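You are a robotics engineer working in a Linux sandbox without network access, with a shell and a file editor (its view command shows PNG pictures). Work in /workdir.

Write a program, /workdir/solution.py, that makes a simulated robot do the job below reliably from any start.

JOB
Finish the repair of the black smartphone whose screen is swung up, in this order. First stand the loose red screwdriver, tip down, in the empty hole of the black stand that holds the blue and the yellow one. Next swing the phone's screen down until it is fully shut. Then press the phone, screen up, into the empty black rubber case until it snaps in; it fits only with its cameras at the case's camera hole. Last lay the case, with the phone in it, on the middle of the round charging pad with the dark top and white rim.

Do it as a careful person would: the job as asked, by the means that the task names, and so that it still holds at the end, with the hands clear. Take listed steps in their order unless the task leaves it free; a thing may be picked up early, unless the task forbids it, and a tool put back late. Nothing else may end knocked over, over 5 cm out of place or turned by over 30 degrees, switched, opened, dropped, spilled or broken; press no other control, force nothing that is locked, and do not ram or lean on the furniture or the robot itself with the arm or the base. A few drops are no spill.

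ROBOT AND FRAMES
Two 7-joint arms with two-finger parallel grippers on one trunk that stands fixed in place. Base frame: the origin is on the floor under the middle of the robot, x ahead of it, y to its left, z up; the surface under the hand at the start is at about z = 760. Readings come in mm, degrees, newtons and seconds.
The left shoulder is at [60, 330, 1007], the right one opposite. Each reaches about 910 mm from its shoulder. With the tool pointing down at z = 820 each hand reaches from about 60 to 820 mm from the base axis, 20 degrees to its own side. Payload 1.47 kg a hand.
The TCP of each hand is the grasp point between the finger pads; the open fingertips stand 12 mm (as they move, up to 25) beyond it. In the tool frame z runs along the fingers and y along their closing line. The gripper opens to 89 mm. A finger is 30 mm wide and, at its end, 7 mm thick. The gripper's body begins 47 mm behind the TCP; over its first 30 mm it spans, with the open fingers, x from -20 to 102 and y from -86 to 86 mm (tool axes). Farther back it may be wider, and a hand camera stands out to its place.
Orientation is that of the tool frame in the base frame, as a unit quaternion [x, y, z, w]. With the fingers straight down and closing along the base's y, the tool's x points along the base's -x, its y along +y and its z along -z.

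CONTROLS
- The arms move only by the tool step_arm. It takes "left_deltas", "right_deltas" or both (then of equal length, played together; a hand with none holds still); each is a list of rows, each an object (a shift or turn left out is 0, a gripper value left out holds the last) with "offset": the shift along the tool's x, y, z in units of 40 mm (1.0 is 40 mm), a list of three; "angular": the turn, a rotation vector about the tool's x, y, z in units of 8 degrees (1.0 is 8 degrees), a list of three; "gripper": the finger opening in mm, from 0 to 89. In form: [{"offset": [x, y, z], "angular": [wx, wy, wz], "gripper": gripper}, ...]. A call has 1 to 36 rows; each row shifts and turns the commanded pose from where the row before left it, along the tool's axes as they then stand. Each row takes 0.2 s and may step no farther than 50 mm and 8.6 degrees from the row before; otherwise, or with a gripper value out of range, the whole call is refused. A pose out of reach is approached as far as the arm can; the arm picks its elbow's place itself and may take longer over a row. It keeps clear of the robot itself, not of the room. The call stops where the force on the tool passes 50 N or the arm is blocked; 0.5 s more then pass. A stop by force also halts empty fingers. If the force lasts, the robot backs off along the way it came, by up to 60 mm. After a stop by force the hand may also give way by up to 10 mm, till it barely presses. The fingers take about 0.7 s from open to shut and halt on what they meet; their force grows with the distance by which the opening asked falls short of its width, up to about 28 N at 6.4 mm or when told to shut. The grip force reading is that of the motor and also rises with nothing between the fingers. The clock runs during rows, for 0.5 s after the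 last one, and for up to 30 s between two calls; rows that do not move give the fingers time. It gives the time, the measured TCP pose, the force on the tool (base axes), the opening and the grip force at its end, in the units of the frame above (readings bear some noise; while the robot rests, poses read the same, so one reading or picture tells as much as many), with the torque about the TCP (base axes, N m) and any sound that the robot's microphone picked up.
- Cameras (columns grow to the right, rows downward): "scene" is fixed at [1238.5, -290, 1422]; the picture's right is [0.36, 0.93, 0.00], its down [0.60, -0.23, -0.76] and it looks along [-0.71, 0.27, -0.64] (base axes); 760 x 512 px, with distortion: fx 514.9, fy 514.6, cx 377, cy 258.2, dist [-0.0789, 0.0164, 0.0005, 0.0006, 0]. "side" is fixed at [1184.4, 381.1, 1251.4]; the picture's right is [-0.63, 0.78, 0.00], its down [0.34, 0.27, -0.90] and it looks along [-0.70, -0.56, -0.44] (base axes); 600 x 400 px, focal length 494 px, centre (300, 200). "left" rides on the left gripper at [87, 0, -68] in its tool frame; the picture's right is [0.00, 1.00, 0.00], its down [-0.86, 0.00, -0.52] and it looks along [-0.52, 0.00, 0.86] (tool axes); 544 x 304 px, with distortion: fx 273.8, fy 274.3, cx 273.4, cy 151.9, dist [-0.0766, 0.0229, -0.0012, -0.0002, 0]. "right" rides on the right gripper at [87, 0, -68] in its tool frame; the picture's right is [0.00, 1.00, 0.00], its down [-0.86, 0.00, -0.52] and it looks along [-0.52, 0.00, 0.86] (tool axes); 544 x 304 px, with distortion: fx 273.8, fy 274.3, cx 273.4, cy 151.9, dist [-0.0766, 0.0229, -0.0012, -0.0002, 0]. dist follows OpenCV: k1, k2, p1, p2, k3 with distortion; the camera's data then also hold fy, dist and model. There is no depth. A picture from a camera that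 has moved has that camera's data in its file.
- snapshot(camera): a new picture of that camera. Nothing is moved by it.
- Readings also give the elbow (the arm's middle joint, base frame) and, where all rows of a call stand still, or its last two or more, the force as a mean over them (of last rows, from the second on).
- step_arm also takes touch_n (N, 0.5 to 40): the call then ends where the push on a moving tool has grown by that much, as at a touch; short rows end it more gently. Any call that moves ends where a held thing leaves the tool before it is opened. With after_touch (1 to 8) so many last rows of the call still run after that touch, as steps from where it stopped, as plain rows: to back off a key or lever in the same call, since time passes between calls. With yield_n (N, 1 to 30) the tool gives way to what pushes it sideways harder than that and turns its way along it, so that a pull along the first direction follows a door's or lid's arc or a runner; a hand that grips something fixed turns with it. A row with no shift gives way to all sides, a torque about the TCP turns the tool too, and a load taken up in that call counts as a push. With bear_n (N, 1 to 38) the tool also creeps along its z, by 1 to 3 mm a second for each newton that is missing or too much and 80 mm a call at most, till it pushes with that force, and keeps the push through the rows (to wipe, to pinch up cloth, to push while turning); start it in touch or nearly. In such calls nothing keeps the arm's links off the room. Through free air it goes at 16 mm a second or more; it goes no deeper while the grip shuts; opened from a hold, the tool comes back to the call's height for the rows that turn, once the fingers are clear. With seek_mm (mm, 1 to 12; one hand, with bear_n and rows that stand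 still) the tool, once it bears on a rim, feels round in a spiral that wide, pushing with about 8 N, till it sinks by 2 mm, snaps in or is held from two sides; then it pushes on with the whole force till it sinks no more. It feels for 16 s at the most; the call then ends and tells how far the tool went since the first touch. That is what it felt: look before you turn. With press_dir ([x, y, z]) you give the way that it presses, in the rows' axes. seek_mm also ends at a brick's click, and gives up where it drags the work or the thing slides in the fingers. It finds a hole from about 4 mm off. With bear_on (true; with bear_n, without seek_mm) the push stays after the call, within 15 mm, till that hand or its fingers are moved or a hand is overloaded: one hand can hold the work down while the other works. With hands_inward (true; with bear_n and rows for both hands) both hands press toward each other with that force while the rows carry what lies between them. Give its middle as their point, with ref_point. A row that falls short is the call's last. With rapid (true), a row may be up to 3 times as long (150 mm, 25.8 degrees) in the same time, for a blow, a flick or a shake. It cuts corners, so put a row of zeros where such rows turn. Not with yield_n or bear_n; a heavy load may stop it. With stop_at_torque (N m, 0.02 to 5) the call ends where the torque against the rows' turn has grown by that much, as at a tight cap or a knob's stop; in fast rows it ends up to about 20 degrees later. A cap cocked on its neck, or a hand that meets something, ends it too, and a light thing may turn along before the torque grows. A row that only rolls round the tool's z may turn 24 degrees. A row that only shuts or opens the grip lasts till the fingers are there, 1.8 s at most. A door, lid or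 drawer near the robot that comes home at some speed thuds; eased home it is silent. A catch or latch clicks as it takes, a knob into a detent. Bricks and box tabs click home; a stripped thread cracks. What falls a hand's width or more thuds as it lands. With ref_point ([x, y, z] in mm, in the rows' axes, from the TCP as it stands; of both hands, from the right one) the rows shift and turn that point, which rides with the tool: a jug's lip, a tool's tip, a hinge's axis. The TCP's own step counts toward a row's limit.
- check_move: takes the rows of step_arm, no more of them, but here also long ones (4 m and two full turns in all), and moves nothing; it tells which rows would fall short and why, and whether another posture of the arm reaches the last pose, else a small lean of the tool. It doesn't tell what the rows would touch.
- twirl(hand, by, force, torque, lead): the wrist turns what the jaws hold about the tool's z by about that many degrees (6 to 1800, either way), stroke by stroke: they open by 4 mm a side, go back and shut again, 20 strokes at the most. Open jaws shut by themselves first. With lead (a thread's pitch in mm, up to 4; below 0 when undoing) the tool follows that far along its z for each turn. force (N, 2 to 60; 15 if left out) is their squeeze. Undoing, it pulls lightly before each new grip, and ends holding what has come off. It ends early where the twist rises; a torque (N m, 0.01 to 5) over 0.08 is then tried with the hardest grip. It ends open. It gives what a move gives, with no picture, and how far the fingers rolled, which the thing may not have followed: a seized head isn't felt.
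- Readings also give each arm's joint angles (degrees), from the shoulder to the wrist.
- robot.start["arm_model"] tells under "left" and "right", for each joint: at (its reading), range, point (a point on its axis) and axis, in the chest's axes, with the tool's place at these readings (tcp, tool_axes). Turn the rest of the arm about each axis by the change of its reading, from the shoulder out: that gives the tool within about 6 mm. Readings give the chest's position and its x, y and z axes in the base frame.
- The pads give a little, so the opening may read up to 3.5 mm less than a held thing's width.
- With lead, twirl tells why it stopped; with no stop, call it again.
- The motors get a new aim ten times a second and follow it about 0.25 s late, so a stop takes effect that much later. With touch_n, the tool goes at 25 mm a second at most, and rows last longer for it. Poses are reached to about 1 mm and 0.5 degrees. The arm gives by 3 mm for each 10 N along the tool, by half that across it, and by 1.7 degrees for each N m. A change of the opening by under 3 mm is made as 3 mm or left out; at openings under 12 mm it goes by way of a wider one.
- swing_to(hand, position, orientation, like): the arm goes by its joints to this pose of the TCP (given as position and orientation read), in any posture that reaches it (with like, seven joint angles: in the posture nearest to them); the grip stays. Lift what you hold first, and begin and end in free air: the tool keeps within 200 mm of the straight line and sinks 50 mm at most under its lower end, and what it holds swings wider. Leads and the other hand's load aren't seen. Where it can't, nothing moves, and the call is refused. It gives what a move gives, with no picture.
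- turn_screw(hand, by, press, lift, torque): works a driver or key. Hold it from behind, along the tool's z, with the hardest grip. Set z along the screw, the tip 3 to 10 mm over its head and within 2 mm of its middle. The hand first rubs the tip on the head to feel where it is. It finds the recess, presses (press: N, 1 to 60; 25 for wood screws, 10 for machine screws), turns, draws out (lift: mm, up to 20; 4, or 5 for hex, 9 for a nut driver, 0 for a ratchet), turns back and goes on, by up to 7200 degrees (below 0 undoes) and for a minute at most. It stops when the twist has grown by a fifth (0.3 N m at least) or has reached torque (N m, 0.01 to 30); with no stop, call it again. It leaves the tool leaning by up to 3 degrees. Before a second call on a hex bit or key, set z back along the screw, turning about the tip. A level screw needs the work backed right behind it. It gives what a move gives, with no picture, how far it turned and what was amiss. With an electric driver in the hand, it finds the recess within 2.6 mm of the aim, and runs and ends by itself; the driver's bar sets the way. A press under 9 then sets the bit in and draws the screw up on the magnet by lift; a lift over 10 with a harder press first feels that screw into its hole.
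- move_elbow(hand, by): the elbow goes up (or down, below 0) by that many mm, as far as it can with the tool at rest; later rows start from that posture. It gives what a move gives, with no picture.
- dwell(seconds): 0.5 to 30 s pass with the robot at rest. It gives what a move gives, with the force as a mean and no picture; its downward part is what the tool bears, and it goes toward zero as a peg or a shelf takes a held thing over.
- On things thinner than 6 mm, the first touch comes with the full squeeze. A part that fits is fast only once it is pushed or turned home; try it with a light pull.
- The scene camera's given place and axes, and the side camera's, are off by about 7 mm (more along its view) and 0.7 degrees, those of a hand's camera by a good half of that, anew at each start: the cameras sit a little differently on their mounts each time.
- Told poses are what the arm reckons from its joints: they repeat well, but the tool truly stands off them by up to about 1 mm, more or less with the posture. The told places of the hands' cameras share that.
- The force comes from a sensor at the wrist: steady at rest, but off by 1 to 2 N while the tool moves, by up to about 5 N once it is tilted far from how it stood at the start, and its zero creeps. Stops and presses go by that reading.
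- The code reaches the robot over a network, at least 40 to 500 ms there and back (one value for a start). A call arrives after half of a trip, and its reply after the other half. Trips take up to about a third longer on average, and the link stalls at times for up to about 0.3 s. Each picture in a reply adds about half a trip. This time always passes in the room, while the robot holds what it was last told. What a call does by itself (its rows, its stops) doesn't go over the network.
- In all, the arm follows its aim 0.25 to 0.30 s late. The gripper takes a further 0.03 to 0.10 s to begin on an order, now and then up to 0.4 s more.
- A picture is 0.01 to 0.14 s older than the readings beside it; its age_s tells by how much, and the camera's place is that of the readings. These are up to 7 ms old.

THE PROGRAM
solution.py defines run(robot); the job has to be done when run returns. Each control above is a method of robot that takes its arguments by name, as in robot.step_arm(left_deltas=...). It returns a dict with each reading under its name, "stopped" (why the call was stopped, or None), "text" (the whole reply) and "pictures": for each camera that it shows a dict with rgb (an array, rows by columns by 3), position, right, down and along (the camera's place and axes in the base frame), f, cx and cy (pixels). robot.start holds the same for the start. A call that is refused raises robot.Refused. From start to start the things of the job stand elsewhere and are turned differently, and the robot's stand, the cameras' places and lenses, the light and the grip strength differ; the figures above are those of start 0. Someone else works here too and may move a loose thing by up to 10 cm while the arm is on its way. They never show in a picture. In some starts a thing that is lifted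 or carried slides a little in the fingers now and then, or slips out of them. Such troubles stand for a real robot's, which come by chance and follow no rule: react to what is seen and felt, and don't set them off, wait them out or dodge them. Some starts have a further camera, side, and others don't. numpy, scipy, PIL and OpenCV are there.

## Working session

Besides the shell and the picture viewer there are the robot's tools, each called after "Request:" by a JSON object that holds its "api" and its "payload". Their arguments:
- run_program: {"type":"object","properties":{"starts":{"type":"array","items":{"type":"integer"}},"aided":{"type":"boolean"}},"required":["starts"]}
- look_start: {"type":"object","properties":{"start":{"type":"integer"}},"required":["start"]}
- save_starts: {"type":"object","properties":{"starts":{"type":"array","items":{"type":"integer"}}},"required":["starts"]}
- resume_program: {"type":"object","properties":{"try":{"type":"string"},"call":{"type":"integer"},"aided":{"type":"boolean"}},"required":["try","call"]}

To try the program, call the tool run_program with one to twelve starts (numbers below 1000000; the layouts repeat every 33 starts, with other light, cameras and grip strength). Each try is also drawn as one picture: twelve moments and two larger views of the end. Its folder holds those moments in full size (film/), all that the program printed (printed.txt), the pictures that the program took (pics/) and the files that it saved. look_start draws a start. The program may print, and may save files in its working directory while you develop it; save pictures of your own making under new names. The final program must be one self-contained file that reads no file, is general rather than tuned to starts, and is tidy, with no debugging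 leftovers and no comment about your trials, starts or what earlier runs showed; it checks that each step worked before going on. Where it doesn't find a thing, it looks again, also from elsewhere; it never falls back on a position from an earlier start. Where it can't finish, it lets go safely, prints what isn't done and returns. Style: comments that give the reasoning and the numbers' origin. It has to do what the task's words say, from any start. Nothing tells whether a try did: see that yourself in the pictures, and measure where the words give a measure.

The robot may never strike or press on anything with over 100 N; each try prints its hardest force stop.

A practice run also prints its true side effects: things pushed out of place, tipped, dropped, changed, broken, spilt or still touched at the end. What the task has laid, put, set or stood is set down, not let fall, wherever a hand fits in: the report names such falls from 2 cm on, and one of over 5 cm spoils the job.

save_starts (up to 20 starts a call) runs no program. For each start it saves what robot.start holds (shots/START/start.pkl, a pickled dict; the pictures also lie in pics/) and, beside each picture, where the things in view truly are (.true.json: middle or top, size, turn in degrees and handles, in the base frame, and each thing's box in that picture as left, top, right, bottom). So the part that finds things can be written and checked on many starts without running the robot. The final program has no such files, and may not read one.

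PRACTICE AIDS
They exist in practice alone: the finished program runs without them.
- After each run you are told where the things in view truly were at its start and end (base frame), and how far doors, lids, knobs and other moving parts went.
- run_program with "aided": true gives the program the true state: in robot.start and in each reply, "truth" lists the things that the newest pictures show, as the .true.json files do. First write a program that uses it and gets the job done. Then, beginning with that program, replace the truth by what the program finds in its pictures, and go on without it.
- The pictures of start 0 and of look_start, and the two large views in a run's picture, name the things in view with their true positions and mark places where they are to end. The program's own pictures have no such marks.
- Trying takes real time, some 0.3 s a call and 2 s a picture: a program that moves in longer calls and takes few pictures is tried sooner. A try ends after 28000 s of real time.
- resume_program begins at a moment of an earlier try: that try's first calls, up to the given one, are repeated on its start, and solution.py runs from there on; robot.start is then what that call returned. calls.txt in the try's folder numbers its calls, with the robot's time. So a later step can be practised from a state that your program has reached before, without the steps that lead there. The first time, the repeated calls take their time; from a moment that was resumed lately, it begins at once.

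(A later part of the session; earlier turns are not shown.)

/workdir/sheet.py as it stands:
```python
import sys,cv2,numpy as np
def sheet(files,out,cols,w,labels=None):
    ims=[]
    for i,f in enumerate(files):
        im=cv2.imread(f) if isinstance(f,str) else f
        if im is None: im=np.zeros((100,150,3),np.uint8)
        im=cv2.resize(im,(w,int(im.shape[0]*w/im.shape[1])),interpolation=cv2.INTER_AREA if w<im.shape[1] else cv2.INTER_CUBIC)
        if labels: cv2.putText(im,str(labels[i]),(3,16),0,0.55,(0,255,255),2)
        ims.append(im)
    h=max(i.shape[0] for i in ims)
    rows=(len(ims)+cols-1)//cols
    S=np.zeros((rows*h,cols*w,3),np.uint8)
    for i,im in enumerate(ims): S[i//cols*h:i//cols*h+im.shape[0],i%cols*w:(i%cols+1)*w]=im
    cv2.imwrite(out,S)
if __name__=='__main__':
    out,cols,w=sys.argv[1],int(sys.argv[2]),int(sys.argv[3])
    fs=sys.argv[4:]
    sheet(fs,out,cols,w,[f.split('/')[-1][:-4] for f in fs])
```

Request:
{"api": "run_program", "payload": {"starts": [0,2,5,9], "aided": true}}

```text
start 0: the program ran to its end; ended at 33 s after 23 calls; force stops 0; side effects: none; picture: runs/007_start0/film.png
truly, at the start (base frame, mm): red precision screwdriver middle [643.0, 205.0, 766.0], turned -135.0 degrees; front driver stand hole top [475.0, -178.0, 764.0], turned -135.0 degrees; phone screen middle [600.0, 52.0, 804.0], turned to 95.0 degrees (shut 0.0, open 115.0); black phone case middle [418.0, -40.0, 765.0], turned -94.0 degrees; charging pad top [676.0, -218.0, 770.0], turned 144.0 degrees; blue precision screwdriver middle [498.0, -198.0, 819.0], turned -135.0 degrees; yellow precision screwdriver middle [518.0, -218.0, 819.0], turned -135.0 degrees; black driver stand middle [495.0, -198.0, 781.0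], turned -135.0 degrees; black speaker module middle [560.0, -87.0, 772.0], turned 163.0 degrees; grey loudspeaker middle [579.0, -155.0, 763.0], turned -135.0 degrees; red phone battery middle [557.0, -84.0, 768.0], turned -139.0 degrees; opened phone middle [564.0, -92.0, 767.0], turned -139.0 degrees; flat screen pouch middle [564.0, -91.0, 762.0], turned -134.0 degrees; clear zip bag middle [598.0, -166.0, 765.0], its own corners [[550.0, -114.0, 775.0], [528.0, -184.0, 767.0], [647.0, -219.0, 761.0], [668.0, -148.0, 762.0]], 100% lying open; wireless charging pad cord middle [632.0, -247.0, 782.0]; black sub board middle [614.0, -133.0, 762.0], turned -135.0 degrees
truly, at the end (base frame, mm): red precision screwdriver middle [475.0, -182.0, 819.0], turned 42.0 degrees; front driver stand hole top [475.0, -178.0, 764.0], turned -135.0 degrees; phone screen middle [608.0, 43.0, 801.0], turned to 115.0 degrees (shut 0.0, open 115.0); black phone case middle [418.0, -40.0, 765.0], turned -94.0 degrees; charging pad top [676.0, -218.0, 770.0], turned 144.0 degrees; blue precision screwdriver middle [498.0, -198.0, 819.0], turned -135.0 degrees; yellow precision screwdriver middle [518.0, -218.0, 819.0], turned -135.0 degrees; black driver stand middle [495.0, -198.0, 781.0], turned -135.0 degrees; black speaker module middle [560.0, -87.0, 772.0], turned 163.0 degrees; red phone battery middle [557.0, -84.0, 768.0], turned -139.0 degrees; opened phone middle [564.0, -92.0, 767.0], turned -139.0 degrees; flat screen pouch middle [564.0, -91.0, 762.0], turned -134.0 degrees; grey loudspeaker middle [579.0, -155.0, 763.0], turned -135.0 degrees; clear zip bag middle [598.0, -166.0, 765.0], its own corners [[550.0, -114.0, 774.0], [528.0, -184.0, 767.0], [647.0, -219.0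, 761.0], [668.0, -148.0, 762.0]], 100% lying open; black sub board middle [614.0, -133.0, 762.0], turned -135.0 degrees; black charging port board middle [629.0, -115.0, 762.0], turned -135.0 degrees
truly, parts that move: phone screen turns from 0 (shut) to 115 (open) degrees: 95 at the start, 95 to 115 on the way, 115 at the end; battery connector turns from 0 (shut) to 45 (open) degrees: 0 at the start, 0 to 0 on the way, 0 at the end; screen connector turns from 0 (shut) to 45 (open) degrees: 0 at the start, 0 to 0 on the way, 0 at the end; right mouse button slides from 0 (shut) to 1 (open) mm: -0 at the start, -0 to -0 on the way, -0 at the end; left mouse button slides from 0 (shut) to 1 (open) mm: -0 at the start, -0 to -0 on the way, -0 at the end; mouse wheel turns from 0 (shut) to 360 (open) degrees: -0 at the start, -0 to -0 on the way, -0 at the end
 'red precision screwdriver', 'centre': [644.0, 205.0, 825.0], 'yaw': -135.0, 'tilt': 91, 'foot_top_z': [818.0, 831.0]}
t16.3 go left [624.38 223.62 909.28] err [-0.88 -0.42  0.32] 0.42 F [0.0, -0.4, -0.3] w 9.6 q [34.1, 12.8, -28.1, 120.2, 47.2, 32.6, -74.1] stop None pics []
      * {'name': 'red precision screwdriver', 'centre': [642.0, 204.0, 885.0], 'yaw': -135.0, 'tilt': 90, 'foot_top_z': [879.0, 891.0]}
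t21.1 swing left [ 459.   -160.97  968.64] err [ 0.   -0.23  0.06] 0.30 like [   1.   20.   50.  115. -131.   14.  -59.] q [3.8, 18.8, 46.8, 114.8, -131.9, 13.8, -57.0] stop None
      * {'name': 'red precision screwdriver', 'centre': [477.0, -179.0, 942.0], 'yaw': 45.0, 'tilt': 1, 'foot_top_z': [887.0, 997.0]}
t22.7 go left [ 459.   -160.97  908.64] err [-0.5   0.27 -0.24] 0.42 F [0.1, -0.4, -0.6] w 9.6 q [2.1, 27.8, 50.2, 116.9, -142.9, 22.2, -51.7] stop None pics []
      * {'name': 'red precision screwdriver', 'centre': [476.0, -178.0, 882.0], 'yaw': 44.0, 'tilt': 1, 'foot_top_z': [827.0, 937.0]}
t28.7 go left [ 459.   -160.97  838.64] err [ 0.9  -0.53  6.56] 0.36 F [-0.5, -0.1, 0.0] w 9.6 q [4.6, 37.0, 48.3, 117.6, -151.5, 30.9, -48.2] stop stopped in row 24 (left hand): the force on the tool changed by as much as was asked; the commanded pose now lies on the row's line, as far along as the tool got pics []
      * {'name': 'red precision screwdriver', 'centre': [477.0, -179.0, 819.0], 'yaw': 45.0, 'tilt': 2, 'foot_top_z': [764.0, 874.0]}
      * {'name': 'black driver stand', 'centre': [495.0, -198.0, 781.0], 'yaw': -135.0, 'tilt': 0, 'foot_top_z': [760.0, 802.0]}
t30.1 grip left 24 -> 23.6 0.0 F [-0.3, -0.2, -0.3]
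      * {'name': 'red precision screwdriver', 'centre': [475.0, -182.0, 819.0], 'yaw': 45.0, 'tilt': 5, 'foot_top_z': [763.0, 874.0]}
      * {'name': 'black driver stand', 'centre': [495.0, -198.0, 781.0], 'yaw': -135.0, 'tilt': 0, 'foot_top_z': [760.0, 802.0]}
t31.3 go left [ 417.13 -118.63  880.2 ] err [-0.13  0.33 -0.5 ] 0.11 F [-0.1, -0.4, -0.6] w 23.6 q [-4.0, 21.8, 55.8, 130.0, -151.7, 28.1, -39.1] stop None pics []
      * {'name': 'red precision screwdriver', 'centre': [475.0, -182.0, 819.0], 'yaw': 42.0, 'tilt': 7, 'foot_top_z': [763.0, 874.0]}
      * {'name': 'black driver stand', 'centre': [495.0, -198.0, 781.0], 'yaw': -135.0, 'tilt': 0, 'foot_top_z': [760.0, 802.0]}
t33.1 go left [ 417.  -118.3  959.7] err [-0.4  0.   0.3] 0.00 F [0.2, -0.1, 0.0] w 23.6 q [-8.2, 7.4, 58.3, 126.0, -144.1, 12.9, -38.5] stop None pics []

start 2: the program ran to its end; ended at 31 s after 23 calls; force stops 0; side effects: none; picture: runs/007_start2/film.png
truly, at the start (base frame, mm): red precision screwdriver middle [643.0, 205.0, 766.0], turned -135.0 degrees; front driver stand hole top [475.0, -178.0, 764.0], turned -135.0 degrees; phone screen middle [600.0, 52.0, 804.0], turned to 95.0 degrees (shut 0.0, open 115.0); black phone case middle [448.0, -19.0, 765.0], turned 54.0 degrees; charging pad top [676.0, -217.0, 770.0], turned 168.0 degrees; blue precision screwdriver middle [498.0, -198.0, 819.0], turned -135.0 degrees; yellow precision screwdriver middle [518.0, -218.0, 819.0], turned -135.0 degrees; black driver stand middle [495.0, -198.0, 781.0], turned -135.0 degrees; black phone battery middle [570.0, 87.0, 763.0], turned -143.0 degrees; black smartphone middle [577.0, 82.0, 763.0], turned -143.0 degrees; screen connector middle [595.0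, 72.0, 764.0], turned to 0.0 degrees (shut 0.0, open 45.0); battery connector middle [578.0, 59.0, 764.0], turned to 0.0 degrees (shut 0.0, open 45.0); black speaker module middle [560.0, -87.0, 772.0], turned 163.0 degrees; grey loudspeaker middle [579.0, -155.0, 763.0], turned -135.0 degrees; red phone battery middle [557.0, -84.0, 768.0], turned -139.0 degrees; opened phone middle [564.0, -92.0, 767.0], turned -139.0 degrees
truly, at the end (base frame, mm): red precision screwdriver middle [476.0, -180.0, 819.0], turned 45.0 degrees; front driver stand hole top [475.0, -178.0, 764.0], turned -135.0 degrees; phone screen middle [602.0, 50.0, 803.0], turned to 99.9 degrees (shut 0.0, open 115.0); black phone case middle [448.0, -19.0, 765.0], turned 54.0 degrees; charging pad top [676.0, -217.0, 770.0], turned 168.0 degrees; blue precision screwdriver middle [498.0, -198.0, 819.0], turned -135.0 degrees; yellow precision screwdriver middle [518.0, -218.0, 819.0], turned -135.0 degrees; black driver stand middle [495.0, -198.0, 781.0], turned -135.0 degrees; black speaker module middle [560.0, -87.0, 772.0], turned 163.0 degrees; red phone battery middle [557.0, -84.0, 768.0], turned -139.0 degrees; opened phone middle [564.0, -92.0, 767.0], turned -139.0 degrees; flat screen pouch middle [564.0, -91.0, 762.0], turned -134.0 degrees; grey loudspeaker middle [579.0, -155.0, 763.0], turned -135.0 degrees; clear zip bag middle [599.0, -163.0, 765.0], its own corners [[552.0, -110.0, 774.0], [529.0, -180.0, 768.0], [647.0, -217.0, 761.0], [670.0, -147.0, 762.0]], 100% lying open; black sub board middle [614.0, -133.0, 762.0], turned -135.0 degrees; black charging port board middle [629.0, -115.0, 762.0], turned -135.0 degrees
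truly, parts that move: phone screen turns from 0 (shut) to 115 (open) degrees: 95 at the start, 95 to 99.9 on the way, 99.9 at the end; screen connector turns from 0 (shut) to 45 (open) degrees: 0 at the start, 0 to 0 on the way, 0 at the end; battery connector turns from 0 (shut) to 45 (open) degrees: 0 at the start, 0 to 0 on the way, 0 at the end; case side button slides from 0 (shut) to 1 (open) mm: -0 at the start, -0 to -0 on the way, -0 at the end; right mouse button slides from 0 (shut) to 1 (open) mm: -0 at the start, -0 to -0 on the way, -0 at the end; left mouse button slides from 0 (shut) to 1 (open) mm: -0 at the start, -0 to -0 on the way, -0 at the end; mouse wheel turns from 0 (shut) to 360 (open) degrees: -0 at the start, -0 to -0 on the way, -0 at the end
      * {'name': 'red precision screwdriver', 'centre': [645.0, 203.0, 825.0], 'yaw': -135.0, 'tilt': 89, 'foot_top_z': [818.0, 832.0]}
t15.8 go left [624.38 223.62 909.28] err [-0.08  0.18  0.52] 0.28 F [1.2, 0.4, 0.8] w 9.6 q [19.3, 11.7, -12.5, 120.6, 43.3, 30.5, -72.0] stop None pics []
      * {'name': 'red precision screwdriver', 'centre': [644.0, 204.0, 886.0], 'yaw': -135.0, 'tilt': 89, 'foot_top_z': [880.0, 893.0]}
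t20.3 swing left [ 458.37 -161.75  969.27] err [-0.17 -0.25 -0.17] 0.22 like [   1.   19.   50.  115. -131.   15.  -59.] q [3.1, 18.9, 47.7, 115.0, -130.6, 14.1, -58.6] stop None
      * {'name': 'red precision screwdriver', 'centre': [475.0, -179.0, 942.0], 'yaw': 45.0, 'tilt': 1, 'foot_top_z': [887.0, 997.0]}
t21.5 go left [ 458.37 -161.75  909.27] err [-0.07  0.05  0.23] 0.39 F [1.6, 0.9, 1.3] w 9.6 q [2.9, 27.4, 49.5, 116.8, -143.4, 22.3, -50.7] stop None pics []
      * {'name': 'red precision screwdriver', 'centre': [476.0, -179.0, 882.0], 'yaw': 44.0, 'tilt': 1, 'foot_top_z': [827.0, 937.0]}
t27.1 go left [ 458.37 -161.75  839.27] err [ 1.23 -0.75  6.83] 0.41 F [1.5, 1.1, 2.4] w 9.6 q [5.2, 36.7, 47.8, 117.4, -151.5, 30.6, -47.2] stop stopped in row 24 (left hand): the force on the tool changed by as much as was asked; the commanded pose now lies on the row's line, as far along as the tool got pics []
      * {'name': 'red precision screwdriver', 'centre': [476.0, -179.0, 819.0], 'yaw': 45.0, 'tilt': 1, 'foot_top_z': [764.0, 874.0]}
      * {'name': 'black driver stand', 'centre': [495.0, -198.0, 781.0], 'yaw': -135.0, 'tilt': 0, 'foot_top_z': [760.0, 802.0]}
t28.2 grip left 24 -> 23.6 0.1 F [1.7, 0.9, 1.6]
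      * {'name': 'red precision screwdriver', 'centre': [476.0, -180.0, 819.0], 'yaw': 45.0, 'tilt': 2, 'foot_top_z': [764.0, 874.0]}
      * {'name': 'black driver stand', 'centre': [495.0, -198.0, 781.0], 'yaw': -135.0, 'tilt': 0, 'foot_top_z': [760.0, 802.0]}
t29.3 go left [ 416.73 -119.83  881.1 ] err [-0.13  0.93 -0.7 ] 0.20 F [1.9, 0.8, 1.6] w 23.6 q [-2.8, 21.2, 54.7, 129.8, -151.3, 27.6, -38.6] stop None pics []
      * {'name': 'red precision screwdriver', 'centre': [476.0, -180.0, 819.0], 'yaw': 45.0, 'tilt': 2, 'foot_top_z': [764.0, 874.0]}
      * {'name': 'black driver stand', 'centre': [495.0, -198.0, 781.0], 'yaw': -135.0, 'tilt': 0, 'foot_top_z': [760.0, 802.0]}
t30.6 go left [ 416.6 -118.9  960.4] err [0.2 0.4 0.3] 0.11 F [1.7, 0.9, 1.5] w 23.6 q [-6.6, 7.2, 56.6, 125.7, -143.6, 12.4, -38.5] stop None pics []

start 5: the program ran to its end; ended at 29 s after 23 calls; force stops 0; side effects: none; picture: runs/007_start5/film.png
truly, at the start (base frame, mm): red precision screwdriver middle [573.0, 205.0, 766.0], turned -135.0 degrees; front driver stand hole top [404.0, -178.0, 764.0], turned -135.0 degrees; phone screen middle [530.0, 52.0, 804.0], turned to 95.0 degrees (shut 0.0, open 115.0); black phone case middle [376.0, -11.0, 765.0], turned 120.0 degrees; charging pad top [605.0, -217.0, 770.0], turned -176.0 degrees; blue precision screwdriver middle [428.0, -198.0, 819.0], turned -135.0 degrees; yellow precision screwdriver middle [447.0, -218.0, 819.0], turned -135.0 degrees; black phone battery middle [500.0, 87.0, 763.0], turned -143.0 degrees; black smartphone middle [507.0, 82.0, 763.0], turned -143.0 degrees; battery connector middle [507.0, 59.0, 764.0], turned to 0.0 degrees (shut 0.0, open 45.0); screen connector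 middle [524.0, 72.0, 764.0], turned to 0.0 degrees (shut 0.0, open 45.0); black driver stand middle [424.0, -198.0, 781.0], turned -135.0 degrees; black speaker module middle [490.0, -87.0, 772.0], turned 163.0 degrees; grey loudspeaker middle [509.0, -155.0, 763.0], turned -135.0 degrees; red phone battery middle [486.0, -84.0, 768.0], turned -139.0 degrees; opened phone middle [493.0, -92.0, 767.0], turned -139.0 degrees
truly, at the end (base frame, mm): red precision screwdriver middle [399.0, -179.0, 818.0], turned 41.0 degrees; front driver stand hole top [405.0, -178.0, 764.0], turned -135.0 degrees; phone screen middle [530.0, 52.0, 804.0], turned to 95.0 degrees (shut 0.0, open 115.0); black phone case middle [376.0, -11.0, 765.0], turned 120.0 degrees; charging pad top [605.0, -217.0, 770.0], turned -176.0 degrees; blue precision screwdriver middle [428.0, -198.0, 819.0], turned -135.0 degrees; yellow precision screwdriver middle [447.0, -218.0, 819.0], turned -135.0 degrees; black driver stand middle [424.0, -198.0, 781.0], turned -135.0 degrees; black speaker module middle [490.0, -87.0, 772.0], turned 163.0 degrees; red phone battery middle [486.0, -84.0, 768.0], turned -139.0 degrees; opened phone middle [493.0, -92.0, 767.0], turned -139.0 degrees; flat screen pouch middle [494.0, -91.0, 762.0], turned -134.0 degrees; grey loudspeaker middle [509.0, -155.0, 763.0], turned -135.0 degrees; clear zip bag middle [529.0, -163.0, 765.0], its own corners [[482.0, -110.0, 774.0], [459.0, -179.0, 768.0], [576.0, -217.0, 761.0], [599.0, -147.0, 762.0]], 100% lying open; black sub board middle [544.0, -133.0, 762.0], turned -135.0 degrees; black charging port board middle [558.0, -115.0, 762.0], turned -135.0 degrees
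truly, parts that move: phone screen turns from 0 (shut) to 115 (open) degrees: 95 at the start, 95 to 95 on the way, 95 at the end; battery connector turns from 0 (shut) to 45 (open) degrees: 0 at the start, 0 to 0 on the way, 0 at the end; screen connector turns from 0 (shut) to 45 (open) degrees: 0 at the start, 0 to 0 on the way, 0 at the end; case side button slides from 0 (shut) to 1 (open) mm: -0 at the start, -0 to -0 on the way, -0 at the end; right mouse button slides from 0 (shut) to 1 (open) mm: -0 at the start, -0 to -0 on the way, -0 at the end; left mouse button slides from 0 (shut) to 1 (open) mm: -0 at the start, -0 to -0 on the way, -0 at the end; mouse wheel turns from 0 (shut) to 360 (open) degrees: -0 at the start, -0 to -0 on the way, -0 at the end
ame': 'red precision screwdriver', 'centre': [572.0, 206.0, 824.0], 'yaw': -136.0, 'tilt': 91, 'foot_top_z': [817.0, 830.0]}
t14.3 go left [554.38 223.62 909.28] err [0.12 0.18 0.22] 0.32 F [0.0, -0.6, -0.2] w 9.4 q [36.2, -0.6, -27.1, 135.9, 42.9, 25.5, -71.9] stop None pics []
      * {'name': 'red precision screwdriver', 'centre': [572.0, 206.0, 885.0], 'yaw': -136.0, 'tilt': 91, 'foot_top_z': [878.0, 892.0]}
t18.9 swing left [ 388.12 -161.38  967.94] err [ 0.18 -0.22 -0.24] 0.38 like [  45.    6.    9.  123. -133.   12.  -42.] q [43.4, 6.2, 11.2, 122.5, -131.8, 12.1, -43.6] stop None
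      * {'name': 'red precision screwdriver', 'centre': [406.0, -179.0, 942.0], 'yaw': 45.0, 'tilt': 1, 'foot_top_z': [887.0, 997.0]}
t19.9 go left [ 388.12 -161.38  907.94] err [-0.12 -0.62 -0.04] 0.27 F [0.0, -1.1, -0.1] w 9.4 q [42.5, 12.6, 14.3, 124.2, -145.4, 20.0, -30.0] stop None pics []
      * {'name': 'red precision screwdriver', 'centre': [406.0, -179.0, 882.0], 'yaw': 44.0, 'tilt': 1, 'foot_top_z': [827.0, 938.0]}
t25.6 go left [ 388.12 -161.38  837.94] err [-0.02 -0.12  6.56] 0.27 F [0.0, -1.0, 0.8] w 9.4 q [42.0, 20.7, 16.1, 125.2, -152.1, 28.7, -23.9] stop stopped in row 24 (left hand): the force on the tool changed by as much as was asked; the commanded pose now lies on the row's line, as far along as the tool got pics []
      * {'name': 'red precision screwdriver', 'centre': [406.0, -179.0, 819.0], 'yaw': 44.0, 'tilt': 1, 'foot_top_z': [764.0, 874.0]}
      * {'name': 'black driver stand', 'centre': [424.0, -198.0, 781.0], 'yaw': -135.0, 'tilt': 0, 'foot_top_z': [760.0, 802.0]}
t26.6 grip left 24 -> 23.4 0.0 F [0.1, -1.0, 0.2]
      * {'name': 'red precision screwdriver', 'centre': [404.0, -182.0, 819.0], 'yaw': 44.0, 'tilt': 7, 'foot_top_z': [763.0, 874.0]}
      * {'name': 'black driver stand', 'centre': [424.0, -198.0, 781.0], 'yaw': -135.0, 'tilt': 0, 'foot_top_z': [760.0, 802.0]}
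t27.8 go left [ 345.23 -118.63  879.4 ] err [-0.23  1.13  0.1 ] 0.52 F [0.3, -1.3, 0.2] w 23.4 q [42.3, 6.5, 17.4, 137.4, -147.9, 27.1, -23.7] stop None pics []
      * {'name': 'red precision screwdriver', 'centre': [399.0, -179.0, 818.0], 'yaw': 41.0, 'tilt': 13, 'foot_top_z': [762.0, 873.0]}
      * {'name': 'black driver stand', 'centre': [424.0, -198.0, 781.0], 'yaw': -135.0, 'tilt': 0, 'foot_top_z': [760.0, 802.0]}
t29.0 go left [ 345.  -117.5  959.5] err [ 0.1 -0.8 -0.9] 0.20 F [0.2, -1.0, 0.3] w 23.4 q [40.6, -3.7, 16.2, 134.8, -136.1, 14.6, -36.3] stop None pics []

start 9: the program ran to its end; ended at 32 s after 23 calls; force stops 0; side effects: none; picture: runs/007_start9/film.png
truly, at the start (base frame, mm): red precision screwdriver middle [608.0, 241.0, 766.0], turned -135.0 degrees; front driver stand hole top [440.0, -143.0, 764.0], turned -135.0 degrees; phone screen middle [565.0, 88.0, 804.0], turned to 95.0 degrees (shut 0.0, open 115.0); black phone case middle [400.0, 25.0, 765.0], turned 133.0 degrees; charging pad top [642.0, -178.0, 770.0], turned -118.0 degrees; blue precision screwdriver middle [463.0, -163.0, 819.0], turned -135.0 degrees; yellow precision screwdriver middle [483.0, -182.0, 819.0], turned -135.0 degrees; black driver stand middle [460.0, -163.0, 781.0], turned -135.0 degrees; black speaker module middle [525.0, -51.0, 772.0], turned 163.0 degrees; red phone battery middle [521.0, -49.0, 768.0], turned -139.0 degrees; grey loudspeaker middle [544.0, -120.0, 763.0], turned -135.0 degrees; opened phone middle [528.0, -56.0, 767.0], turned -139.0 degrees; flat screen pouch middle [529.0, -56.0, 762.0], turned -134.0 degrees; case side button middle [390.0, -22.0, 765.0], slid to -0.0 (shut 0.0, open 1.0);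 black phone battery middle [535.0, 122.0, 763.0], turned -143.0 degrees; clear zip bag middle [564.0, -127.0, 765.0], its own corners [[516.0, -74.0, 775.0], [494.0, -144.0, 768.0], [612.0, -180.0, 761.0], [634.0, -110.0, 763.0]], 100% lying open
truly, at the end (base frame, mm): red precision screwdriver middle [442.0, -146.0, 819.0], turned 49.0 degrees; front driver stand hole top [440.0, -143.0, 764.0], turned -135.0 degrees; phone screen middle [572.0, 78.0, 801.0], turned to 115.0 degrees (shut 0.0, open 115.0); black phone case middle [400.0, 25.0, 765.0], turned 133.0 degrees; charging pad top [642.0, -178.0, 770.0], turned -118.0 degrees; blue precision screwdriver middle [463.0, -163.0, 819.0], turned -135.0 degrees; yellow precision screwdriver middle [483.0, -182.0, 819.0], turned -135.0 degrees; black driver stand middle [460.0, -163.0, 781.0], turned -135.0 degrees; black speaker module middle [525.0, -51.0, 772.0], turned 163.0 degrees; red phone battery middle [521.0, -49.0, 768.0], turned -139.0 degrees; opened phone middle [528.0, -56.0, 767.0], turned -139.0 degrees; flat screen pouch middle [529.0, -56.0, 762.0], turned -134.0 degrees; grey loudspeaker middle [544.0, -120.0, 763.0], turned -135.0 degrees; clear zip bag middle [564.0, -127.0, 765.0], its own corners [[516.0, -74.0, 775.0], [494.0, -144.0, 768.0], [612.0, -180.0, 761.0], [634.0, -110.0, 763.0]], 100% lying open; black sub board middle [579.0, -98.0, 762.0], turned -135.0 degrees; black charging port board middle [594.0, -79.0, 762.0], turned -135.0 degrees
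truly, parts that move: phone screen turns from 0 (shut) to 115 (open) degrees: 95 at the start, 95 to 115 on the way, 115 at the end; case side button slides from 0 (shut) to 1 (open) mm: -0 at the start, -0 to -0 on the way, -0 at the end; battery connector turns from 0 (shut) to 45 (open) degrees: 0 at the start, 0 to 0 on the way, 0 at the end; screen connector turns from 0 (shut) to 45 (open) degrees: 0 at the start, 0 to 0 on the way, 0 at the end; right mouse button slides from 0 (shut) to 1 (open) mm: -0 at the start, -0 to -0 on the way, -0 at the end; left mouse button slides from 0 (shut) to 1 (open) mm: -0 at the start, -0 to -0 on the way, -0 at the end; mouse wheel turns from 0 (shut) to 360 (open) degrees: -0 at the start, -0 to -0 on the way, -0 at the end
ame': 'red precision screwdriver', 'centre': [609.0, 241.0, 825.0], 'yaw': -135.0, 'tilt': 90, 'foot_top_z': [819.0, 832.0]}
t16.2 go left [589.38 259.62 909.28] err [-0.38 -0.12  0.22] 0.31 F [0.0, -0.2, -0.2] w 9.6 q [38.8, 6.2, -35.9, 128.2, 47.7, 31.9, -79.2] stop None pics []
      * {'name': 'red precision screwdriver', 'centre': [608.0, 241.0, 886.0], 'yaw': -135.0, 'tilt': 90, 'foot_top_z': [880.0, 892.0]}
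t20.9 swing left [ 424.28 -126.33  968.32] err [ 0.32  0.53 -0.02] 0.29 like [ -18.   12.   68.  125. -137.   14.  -50.] q [-16.4, 11.8, 66.6, 124.7, -136.6, 14.2, -49.6] stop None
      * {'name': 'red precision screwdriver', 'centre': [441.0, -143.0, 942.0], 'yaw': 46.0, 'tilt': 0, 'foot_top_z': [887.0, 997.0]}
t22.3 go left [ 424.28 -126.33  908.32] err [-0.58 -0.57 -0.52] 0.53 F [0.1, -0.3, 0.2] w 9.6 q [-12.1, 23.5, 64.1, 127.9, -146.0, 25.7, -47.6] stop None pics []
      * {'name': 'red precision screwdriver', 'centre': [440.0, -144.0, 881.0], 'yaw': 45.0, 'tilt': 0, 'foot_top_z': [826.0, 936.0]}
t27.9 go left [ 424.28 -126.33  838.32] err [-0.58 -0.37  7.48] 0.20 F [-0.1, -0.7, 1.0] w 9.6 q [-6.2, 33.7, 58.3, 129.1, -152.5, 35.7, -47.0] stop stopped in row 24 (left hand): the force on the tool changed by as much as was asked; the commanded pose now lies on the row's line, as far along as the tool got pics []
      * {'name': 'red precision screwdriver', 'centre': [440.0, -143.0, 819.0], 'yaw': 46.0, 'tilt': 0, 'foot_top_z': [764.0, 874.0]}
      * {'name': 'black driver stand', 'centre': [460.0, -163.0, 781.0], 'yaw': -135.0, 'tilt': 0, 'foot_top_z': [760.0, 802.0]}
t29.5 grip left 24 -> 23.6 0.1 F [0.1, -0.8, 0.3]
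      * {'name': 'red precision screwdriver', 'centre': [442.0, -146.0, 819.0], 'yaw': 49.0, 'tilt': 6, 'foot_top_z': [763.0, 874.0]}
      * {'name': 'black driver stand', 'centre': [460.0, -163.0, 781.0], 'yaw': -135.0, 'tilt': 0, 'foot_top_z': [760.0, 802.0]}
t30.6 go left [380.83 -83.83 880.8 ] err [-0.83  0.63 -0.1 ] 0.00 F [-0.2, -1.1, 0.8] w 23.6 q [-21.2, 15.3, 73.2, 139.9, -152.9, 28.9, -33.7] stop None pics []
      * {'name': 'red precision screwdriver', 'centre': [442.0, -146.0, 819.0], 'yaw': 49.0, 'tilt': 6, 'foot_top_z': [763.0, 874.0]}
      * {'name': 'black driver stand', 'centre': [460.0, -163.0, 781.0], 'yaw': -135.0, 'tilt': 0, 'foot_top_z': [760.0, 802.0]}
t32.1 go left [380.  -83.2 960.7] err [ 0.6 -0.8  0.2] 0.00 F [0.4, -0.4, 0.2] w 23.6 q [-15.0, -10.0, 67.4, 132.0, -168.2, 7.2, 0.2] stop None pics []
```

```bash
cd /workdir; for R in $(ls -d runs/* | tail -4); do echo $R; sed -e 's/ q \[[^]]*\]//; s/pics \[\]//; s/like \[[^]]*\]//' $R/printed.txt | cut -c1-170 | tail -n +6; done; R=$(ls -d runs/* | tail -2|head -1);python3 sheet.py v/a.png 3 640 $(ls $R/pics/*.png | tail -n +5)
```

```text
runs/007_start0
t10.3 grip left 0 -> 10.0 27.9 F [-0.1, -0.7, 1.0]
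      * {'name': 'red precision screwdriver', 'centre': [643.0, 205.0, 766.0], 'yaw': -134.0, 'tilt': 90, 'foot_top_z': [759.0, 772.0]}
tip [59.02 -0.73 61.05] [ 0.87 -0.    0.5 ]
t11.5 go left [624.38 223.62 799.28] err [-0.08  1.18 -0.78] 0.22 F [0.1, -0.3, -0.5] w 10.0 stop None 
      * {'name': 'red precision screwdriver', 'centre': [643.0, 206.0, 775.0], 'yaw': -134.0, 'tilt': 90, 'foot_top_z': [769.0, 782.0]}
t12.8 go left [624.38 223.62 819.28] err [ 0.02 -1.02 -0.08] 0.52 F [-0.5, -0.4, -0.5] w 10.0 stop None 
      * {'name': 'red precision screwdriver', 'centre': [643.0, 204.0, 795.0], 'yaw': -134.0, 'tilt': 89, 'foot_top_z': [789.0, 802.0]}
t14.3 go left [624.38 223.62 849.28] err [0.62 0.38 0.02] 0.25 F [0.0, -0.4, -0.5] w 9.6 stop None 
      * {'name': 'red precision screwdriver', 'centre': [644.0, 205.0, 825.0], 'yaw': -135.0, 'tilt': 91, 'foot_top_z': [818.0, 831.0]}
t16.3 go left [624.38 223.62 909.28] err [-0.88 -0.42  0.32] 0.42 F [0.0, -0.4, -0.3] w 9.6 stop None 
      * {'name': 'red precision screwdriver', 'centre': [642.0, 204.0, 885.0], 'yaw': -135.0, 'tilt': 90, 'foot_top_z': [879.0, 891.0]}
t21.1 swing left [ 459.   -160.97  968.64] err [ 0.   -0.23  0.06] 0.30  stop None
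      * {'name': 'red precision screwdriver', 'centre': [477.0, -179.0, 942.0], 'yaw': 45.0, 'tilt': 1, 'foot_top_z': [887.0, 997.0]}
t22.7 go left [ 459.   -160.97  908.64] err [-0.5   0.27 -0.24] 0.42 F [0.1, -0.4, -0.6] w 9.6 stop None 
      * {'name': 'red precision screwdriver', 'centre': [476.0, -178.0, 882.0], 'yaw': 44.0, 'tilt': 1, 'foot_top_z': [827.0, 937.0]}
t28.7 go left [ 459.   -160.97  838.64] err [ 0.9  -0.53  6.56] 0.36 F [-0.5, -0.1, 0.0] w 9.6 stop stopped in row 24 (left hand): the force on the tool changed by as muc
      * {'name': 'red precision screwdriver', 'centre': [477.0, -179.0, 819.0], 'yaw': 45.0, 'tilt': 2, 'foot_top_z': [764.0, 874.0]}
      * {'name': 'black driver stand', 'centre': [495.0, -198.0, 781.0], 'yaw': -135.0, 'tilt': 0, 'foot_top_z': [760.0, 802.0]}
t30.1 grip left 24 -> 23.6 0.0 F [-0.3, -0.2, -0.3]
      * {'name': 'red precision screwdriver', 'centre': [475.0, -182.0, 819.0], 'yaw': 45.0, 'tilt': 5, 'foot_top_z': [763.0, 874.0]}
      * {'name': 'black driver stand', 'centre': [495.0, -198.0, 781.0], 'yaw': -135.0, 'tilt': 0, 'foot_top_z': [760.0, 802.0]}
t31.3 go left [ 417.13 -118.63  880.2 ] err [-0.13  0.33 -0.5 ] 0.11 F [-0.1, -0.4, -0.6] w 23.6 stop None 
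      * {'name': 'red precision screwdriver', 'centre': [475.0, -182.0, 819.0], 'yaw': 42.0, 'tilt': 7, 'foot_top_z': [763.0, 874.0]}
      * {'name': 'black driver stand', 'centre': [495.0, -198.0, 781.0], 'yaw': -135.0, 'tilt': 0, 'foot_top_z': [760.0, 802.0]}
t33.1 go left [ 417.  -118.3  959.7] err [-0.4  0.   0.3] 0.00 F [0.2, -0.1, 0.0] w 23.6 stop None 
runs/007_start2
t10.5 grip left 0 -> 9.6 27.9 F [1.1, 0.6, 0.8]
      * {'name': 'red precision screwdriver', 'centre': [644.0, 205.0, 766.0], 'yaw': -135.0, 'tilt': 90, 'foot_top_z': [759.0, 772.0]}
tip [59.62  0.27 61.26] [ 0.86 -0.    0.5 ]
t11.5 go left [624.38 223.62 799.28] err [-1.08  0.28  0.22] 0.50 F [1.0, 0.5, 0.3] w 9.6 stop None 
      * {'name': 'red precision screwdriver', 'centre': [643.0, 204.0, 776.0], 'yaw': -135.0, 'tilt': 89, 'foot_top_z': [769.0, 783.0]}
t12.6 go left [624.38 223.62 819.28] err [ 0.42 -0.02  0.32] 0.26 F [1.0, 0.5, 0.7] w 9.6 stop None 
      * {'name': 'red precision screwdriver', 'centre': [645.0, 203.0, 796.0], 'yaw': -135.0, 'tilt': 90, 'foot_top_z': [790.0, 803.0]}
t13.8 go left [624.38 223.62 849.28] err [ 0.52 -0.42 -0.78] 0.38 F [1.4, 0.8, 0.5] w 9.6 stop None 
      * {'name': 'red precision screwdriver', 'centre': [645.0, 203.0, 825.0], 'yaw': -135.0, 'tilt': 89, 'foot_top_z': [818.0, 832.0]}
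t15.8 go left [624.38 223.62 909.28] err [-0.08  0.18  0.52] 0.28 F [1.2, 0.4, 0.8] w 9.6 stop None 
      * {'name': 'red precision screwdriver', 'centre': [644.0, 204.0, 886.0], 'yaw': -135.0, 'tilt': 89, 'foot_top_z': [880.0, 893.0]}
t20.3 swing left [ 458.37 -161.75  969.27] err [-0.17 -0.25 -0.17] 0.22  stop None
      * {'name': 'red precision screwdriver', 'centre': [475.0, -179.0, 942.0], 'yaw': 45.0, 'tilt': 1, 'foot_top_z': [887.0, 997.0]}
t21.5 go left [ 458.37 -161.75  909.27] err [-0.07  0.05  0.23] 0.39 F [1.6, 0.9, 1.3] w 9.6 stop None 
      * {'name': 'red precision screwdriver', 'centre': [476.0, -179.0, 882.0], 'yaw': 44.0, 'tilt': 1, 'foot_top_z': [827.0, 937.0]}
t27.1 go left [ 458.37 -161.75  839.27] err [ 1.23 -0.75  6.83] 0.41 F [1.5, 1.1, 2.4] w 9.6 stop stopped in row 24 (left hand): the force on the tool changed by as much 
      * {'name': 'red precision screwdriver', 'centre': [476.0, -179.0, 819.0], 'yaw': 45.0, 'tilt': 1, 'foot_top_z': [764.0, 874.0]}
      * {'name': 'black driver stand', 'centre': [495.0, -198.0, 781.0], 'yaw': -135.0, 'tilt': 0, 'foot_top_z': [760.0, 802.0]}
t28.2 grip left 24 -> 23.6 0.1 F [1.7, 0.9, 1.6]
      * {'name': 'red precision screwdriver', 'centre': [476.0, -180.0, 819.0], 'yaw': 45.0, 'tilt': 2, 'foot_top_z': [764.0, 874.0]}
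      * {'name': 'black driver stand', 'centre': [495.0, -198.0, 781.0], 'yaw': -135.0, 'tilt': 0, 'foot_top_z': [760.0, 802.0]}
t29.3 go left [ 416.73 -119.83  881.1 ] err [-0.13  0.93 -0.7 ] 0.20 F [1.9, 0.8, 1.6] w 23.6 stop None 
      * {'name': 'red precision screwdriver', 'centre': [476.0, -180.0, 819.0], 'yaw': 45.0, 'tilt': 2, 'foot_top_z': [764.0, 874.0]}
      * {'name': 'black driver stand', 'centre': [495.0, -198.0, 781.0], 'yaw': -135.0, 'tilt': 0, 'foot_top_z': [760.0, 802.0]}
t30.6 go left [ 416.6 -118.9  960.4] err [0.2 0.4 0.3] 0.11 F [1.7, 0.9, 1.5] w 23.6 stop None 
runs/007_start5
t8.9 grip left 0 -> 10.1 28.1 F [0.5, -0.3, 1.0]
      * {'name': 'red precision screwdriver', 'centre': [573.0, 205.0, 766.0], 'yaw': -135.0, 'tilt': 90, 'foot_top_z': [759.0, 772.0]}
tip [58.61 -0.52 60.37] [ 0.87 -0.    0.5 ]
t9.9 go left [554.38 223.62 799.28] err [ 0.22  0.28 -0.48] 0.33 F [0.1, -0.6, 0.2] w 10.1 stop None 
      * {'name': 'red precision screwdriver', 'centre': [573.0, 206.0, 776.0], 'yaw': -135.0, 'tilt': 90, 'foot_top_z': [769.0, 782.0]}
t11.1 go left [554.38 223.62 819.28] err [-0.58 -0.42  0.72] 0.43 F [0.0, -0.4, 0.0] w 9.4 stop None 
      * {'name': 'red precision screwdriver', 'centre': [572.0, 205.0, 795.0], 'yaw': -136.0, 'tilt': 91, 'foot_top_z': [789.0, 802.0]}
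t12.3 go left [554.38 223.62 849.28] err [ 0.22  0.78 -0.58] 0.31 F [0.1, -0.3, -0.1] w 9.4 stop None 
      * {'name': 'red precision screwdriver', 'centre': [572.0, 206.0, 824.0], 'yaw': -136.0, 'tilt': 91, 'foot_top_z': [817.0, 830.0]}
t14.3 go left [554.38 223.62 909.28] err [0.12 0.18 0.22] 0.32 F [0.0, -0.6, -0.2] w 9.4 stop None 
      * {'name': 'red precision screwdriver', 'centre': [572.0, 206.0, 885.0], 'yaw': -136.0, 'tilt': 91, 'foot_top_z': [878.0, 892.0]}
t18.9 swing left [ 388.12 -161.38  967.94] err [ 0.18 -0.22 -0.24] 0.38  stop None
      * {'name': 'red precision screwdriver', 'centre': [406.0, -179.0, 942.0], 'yaw': 45.0, 'tilt': 1, 'foot_top_z': [887.0, 997.0]}
t19.9 go left [ 388.12 -161.38  907.94] err [-0.12 -0.62 -0.04] 0.27 F [0.0, -1.1, -0.1] w 9.4 stop None 
      * {'name': 'red precision screwdriver', 'centre': [406.0, -179.0, 882.0], 'yaw': 44.0, 'tilt': 1, 'foot_top_z': [827.0, 938.0]}
t25.6 go left [ 388.12 -161.38  837.94] err [-0.02 -0.12  6.56] 0.27 F [0.0, -1.0, 0.8] w 9.4 stop stopped in row 24 (left hand): the force on the tool changed by as much
      * {'name': 'red precision screwdriver', 'centre': [406.0, -179.0, 819.0], 'yaw': 44.0, 'tilt': 1, 'foot_top_z': [764.0, 874.0]}
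      * {'name': 'black driver stand', 'centre': [424.0, -198.0, 781.0], 'yaw': -135.0, 'tilt': 0, 'foot_top_z': [760.0, 802.0]}
t26.6 grip left 24 -> 23.4 0.0 F [0.1, -1.0, 0.2]
      * {'name': 'red precision screwdriver', 'centre': [404.0, -182.0, 819.0], 'yaw': 44.0, 'tilt': 7, 'foot_top_z': [763.0, 874.0]}
      * {'name': 'black driver stand', 'centre': [424.0, -198.0, 781.0], 'yaw': -135.0, 'tilt': 0, 'foot_top_z': [760.0, 802.0]}
t27.8 go left [ 345.23 -118.63  879.4 ] err [-0.23  1.13  0.1 ] 0.52 F [0.3, -1.3, 0.2] w 23.4 stop None 
      * {'name': 'red precision screwdriver', 'centre': [399.0, -179.0, 818.0], 'yaw': 41.0, 'tilt': 13, 'foot_top_z': [762.0, 873.0]}
      * {'name': 'black driver stand', 'centre': [424.0, -198.0, 781.0], 'yaw': -135.0, 'tilt': 0, 'foot_top_z': [760.0, 802.0]}
t29.0 go left [ 345.  -117.5  959.5] err [ 0.1 -0.8 -0.9] 0.20 F [0.2, -1.0, 0.3] w 23.4 stop None 
runs/007_start9
t10.7 grip left 0 -> 9.6 27.6 F [0.0, -0.5, 0.3]
      * {'name': 'red precision screwdriver', 'centre': [608.0, 240.0, 766.0], 'yaw': -135.0, 'tilt': 90, 'foot_top_z': [759.0, 772.0]}
tip [58.97 -0.67 60.5 ] [0.87 0.   0.5 ]
t11.8 go left [589.38 259.62 799.28] err [-0.28 -0.22  0.02] 0.31 F [-0.2, -0.5, 0.0] w 9.6 stop None 
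      * {'name': 'red precision screwdriver', 'centre': [608.0, 241.0, 776.0], 'yaw': -135.0, 'tilt': 90, 'foot_top_z': [770.0, 782.0]}
t12.8 go left [589.38 259.62 819.28] err [-0.38  0.28  0.02] 0.49 F [0.0, -0.6, -0.1] w 9.6 stop None 
      * {'name': 'red precision screwdriver', 'centre': [608.0, 241.0, 796.0], 'yaw': -135.0, 'tilt': 90, 'foot_top_z': [789.0, 802.0]}
t14.1 go left [589.38 259.62 849.28] err [ 0.22  0.28 -0.38] 0.31 F [-0.1, -0.8, -0.3] w 9.6 stop None 
      * {'name': 'red precision screwdriver', 'centre': [609.0, 241.0, 825.0], 'yaw': -135.0, 'tilt': 90, 'foot_top_z': [819.0, 832.0]}
t16.2 go left [589.38 259.62 909.28] err [-0.38 -0.12  0.22] 0.31 F [0.0, -0.2, -0.2] w 9.6 stop None 
      * {'name': 'red precision screwdriver', 'centre': [608.0, 241.0, 886.0], 'yaw': -135.0, 'tilt': 90, 'foot_top_z': [880.0, 892.0]}
t20.9 swing left [ 424.28 -126.33  968.32] err [ 0.32  0.53 -0.02] 0.29  stop None
      * {'name': 'red precision screwdriver', 'centre': [441.0, -143.0, 942.0], 'yaw': 46.0, 'tilt': 0, 'foot_top_z': [887.0, 997.0]}
t22.3 go left [ 424.28 -126.33  908.32] err [-0.58 -0.57 -0.52] 0.53 F [0.1, -0.3, 0.2] w 9.6 stop None 
      * {'name': 'red precision screwdriver', 'centre': [440.0, -144.0, 881.0], 'yaw': 45.0, 'tilt': 0, 'foot_top_z': [826.0, 936.0]}
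t27.9 go left [ 424.28 -126.33  838.32] err [-0.58 -0.37  7.48] 0.20 F [-0.1, -0.7, 1.0] w 9.6 stop stopped in row 24 (left hand): the force on the tool changed by as muc
      * {'name': 'red precision screwdriver', 'centre': [440.0, -143.0, 819.0], 'yaw': 46.0, 'tilt': 0, 'foot_top_z': [764.0, 874.0]}
      * {'name': 'black driver stand', 'centre': [460.0, -163.0, 781.0], 'yaw': -135.0, 'tilt': 0, 'foot_top_z': [760.0, 802.0]}
t29.5 grip left 24 -> 23.6 0.1 F [0.1, -0.8, 0.3]
      * {'name': 'red precision screwdriver', 'centre': [442.0, -146.0, 819.0], 'yaw': 49.0, 'tilt': 6, 'foot_top_z': [763.0, 874.0]}
      * {'name': 'black driver stand', 'centre': [460.0, -163.0, 781.0], 'yaw': -135.0, 'tilt': 0, 'foot_top_z': [760.0, 802.0]}
t30.6 go left [380.83 -83.83 880.8 ] err [-0.83  0.63 -0.1 ] 0.00 F [-0.2, -1.1, 0.8] w 23.6 stop None 
      * {'name': 'red precision screwdriver', 'centre': [442.0, -146.0, 819.0], 'yaw': 49.0, 'tilt': 6, 'foot_top_z': [763.0, 874.0]}
      * {'name': 'black driver stand', 'centre': [460.0, -163.0, 781.0], 'yaw': -135.0, 'tilt': 0, 'foot_top_z': [760.0, 802.0]}
t32.1 go left [380.  -83.2 960.7] err [ 0.6 -0.8  0.2] 0.00 F [0.4, -0.4, 0.2] w 23.6 stop None 
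```

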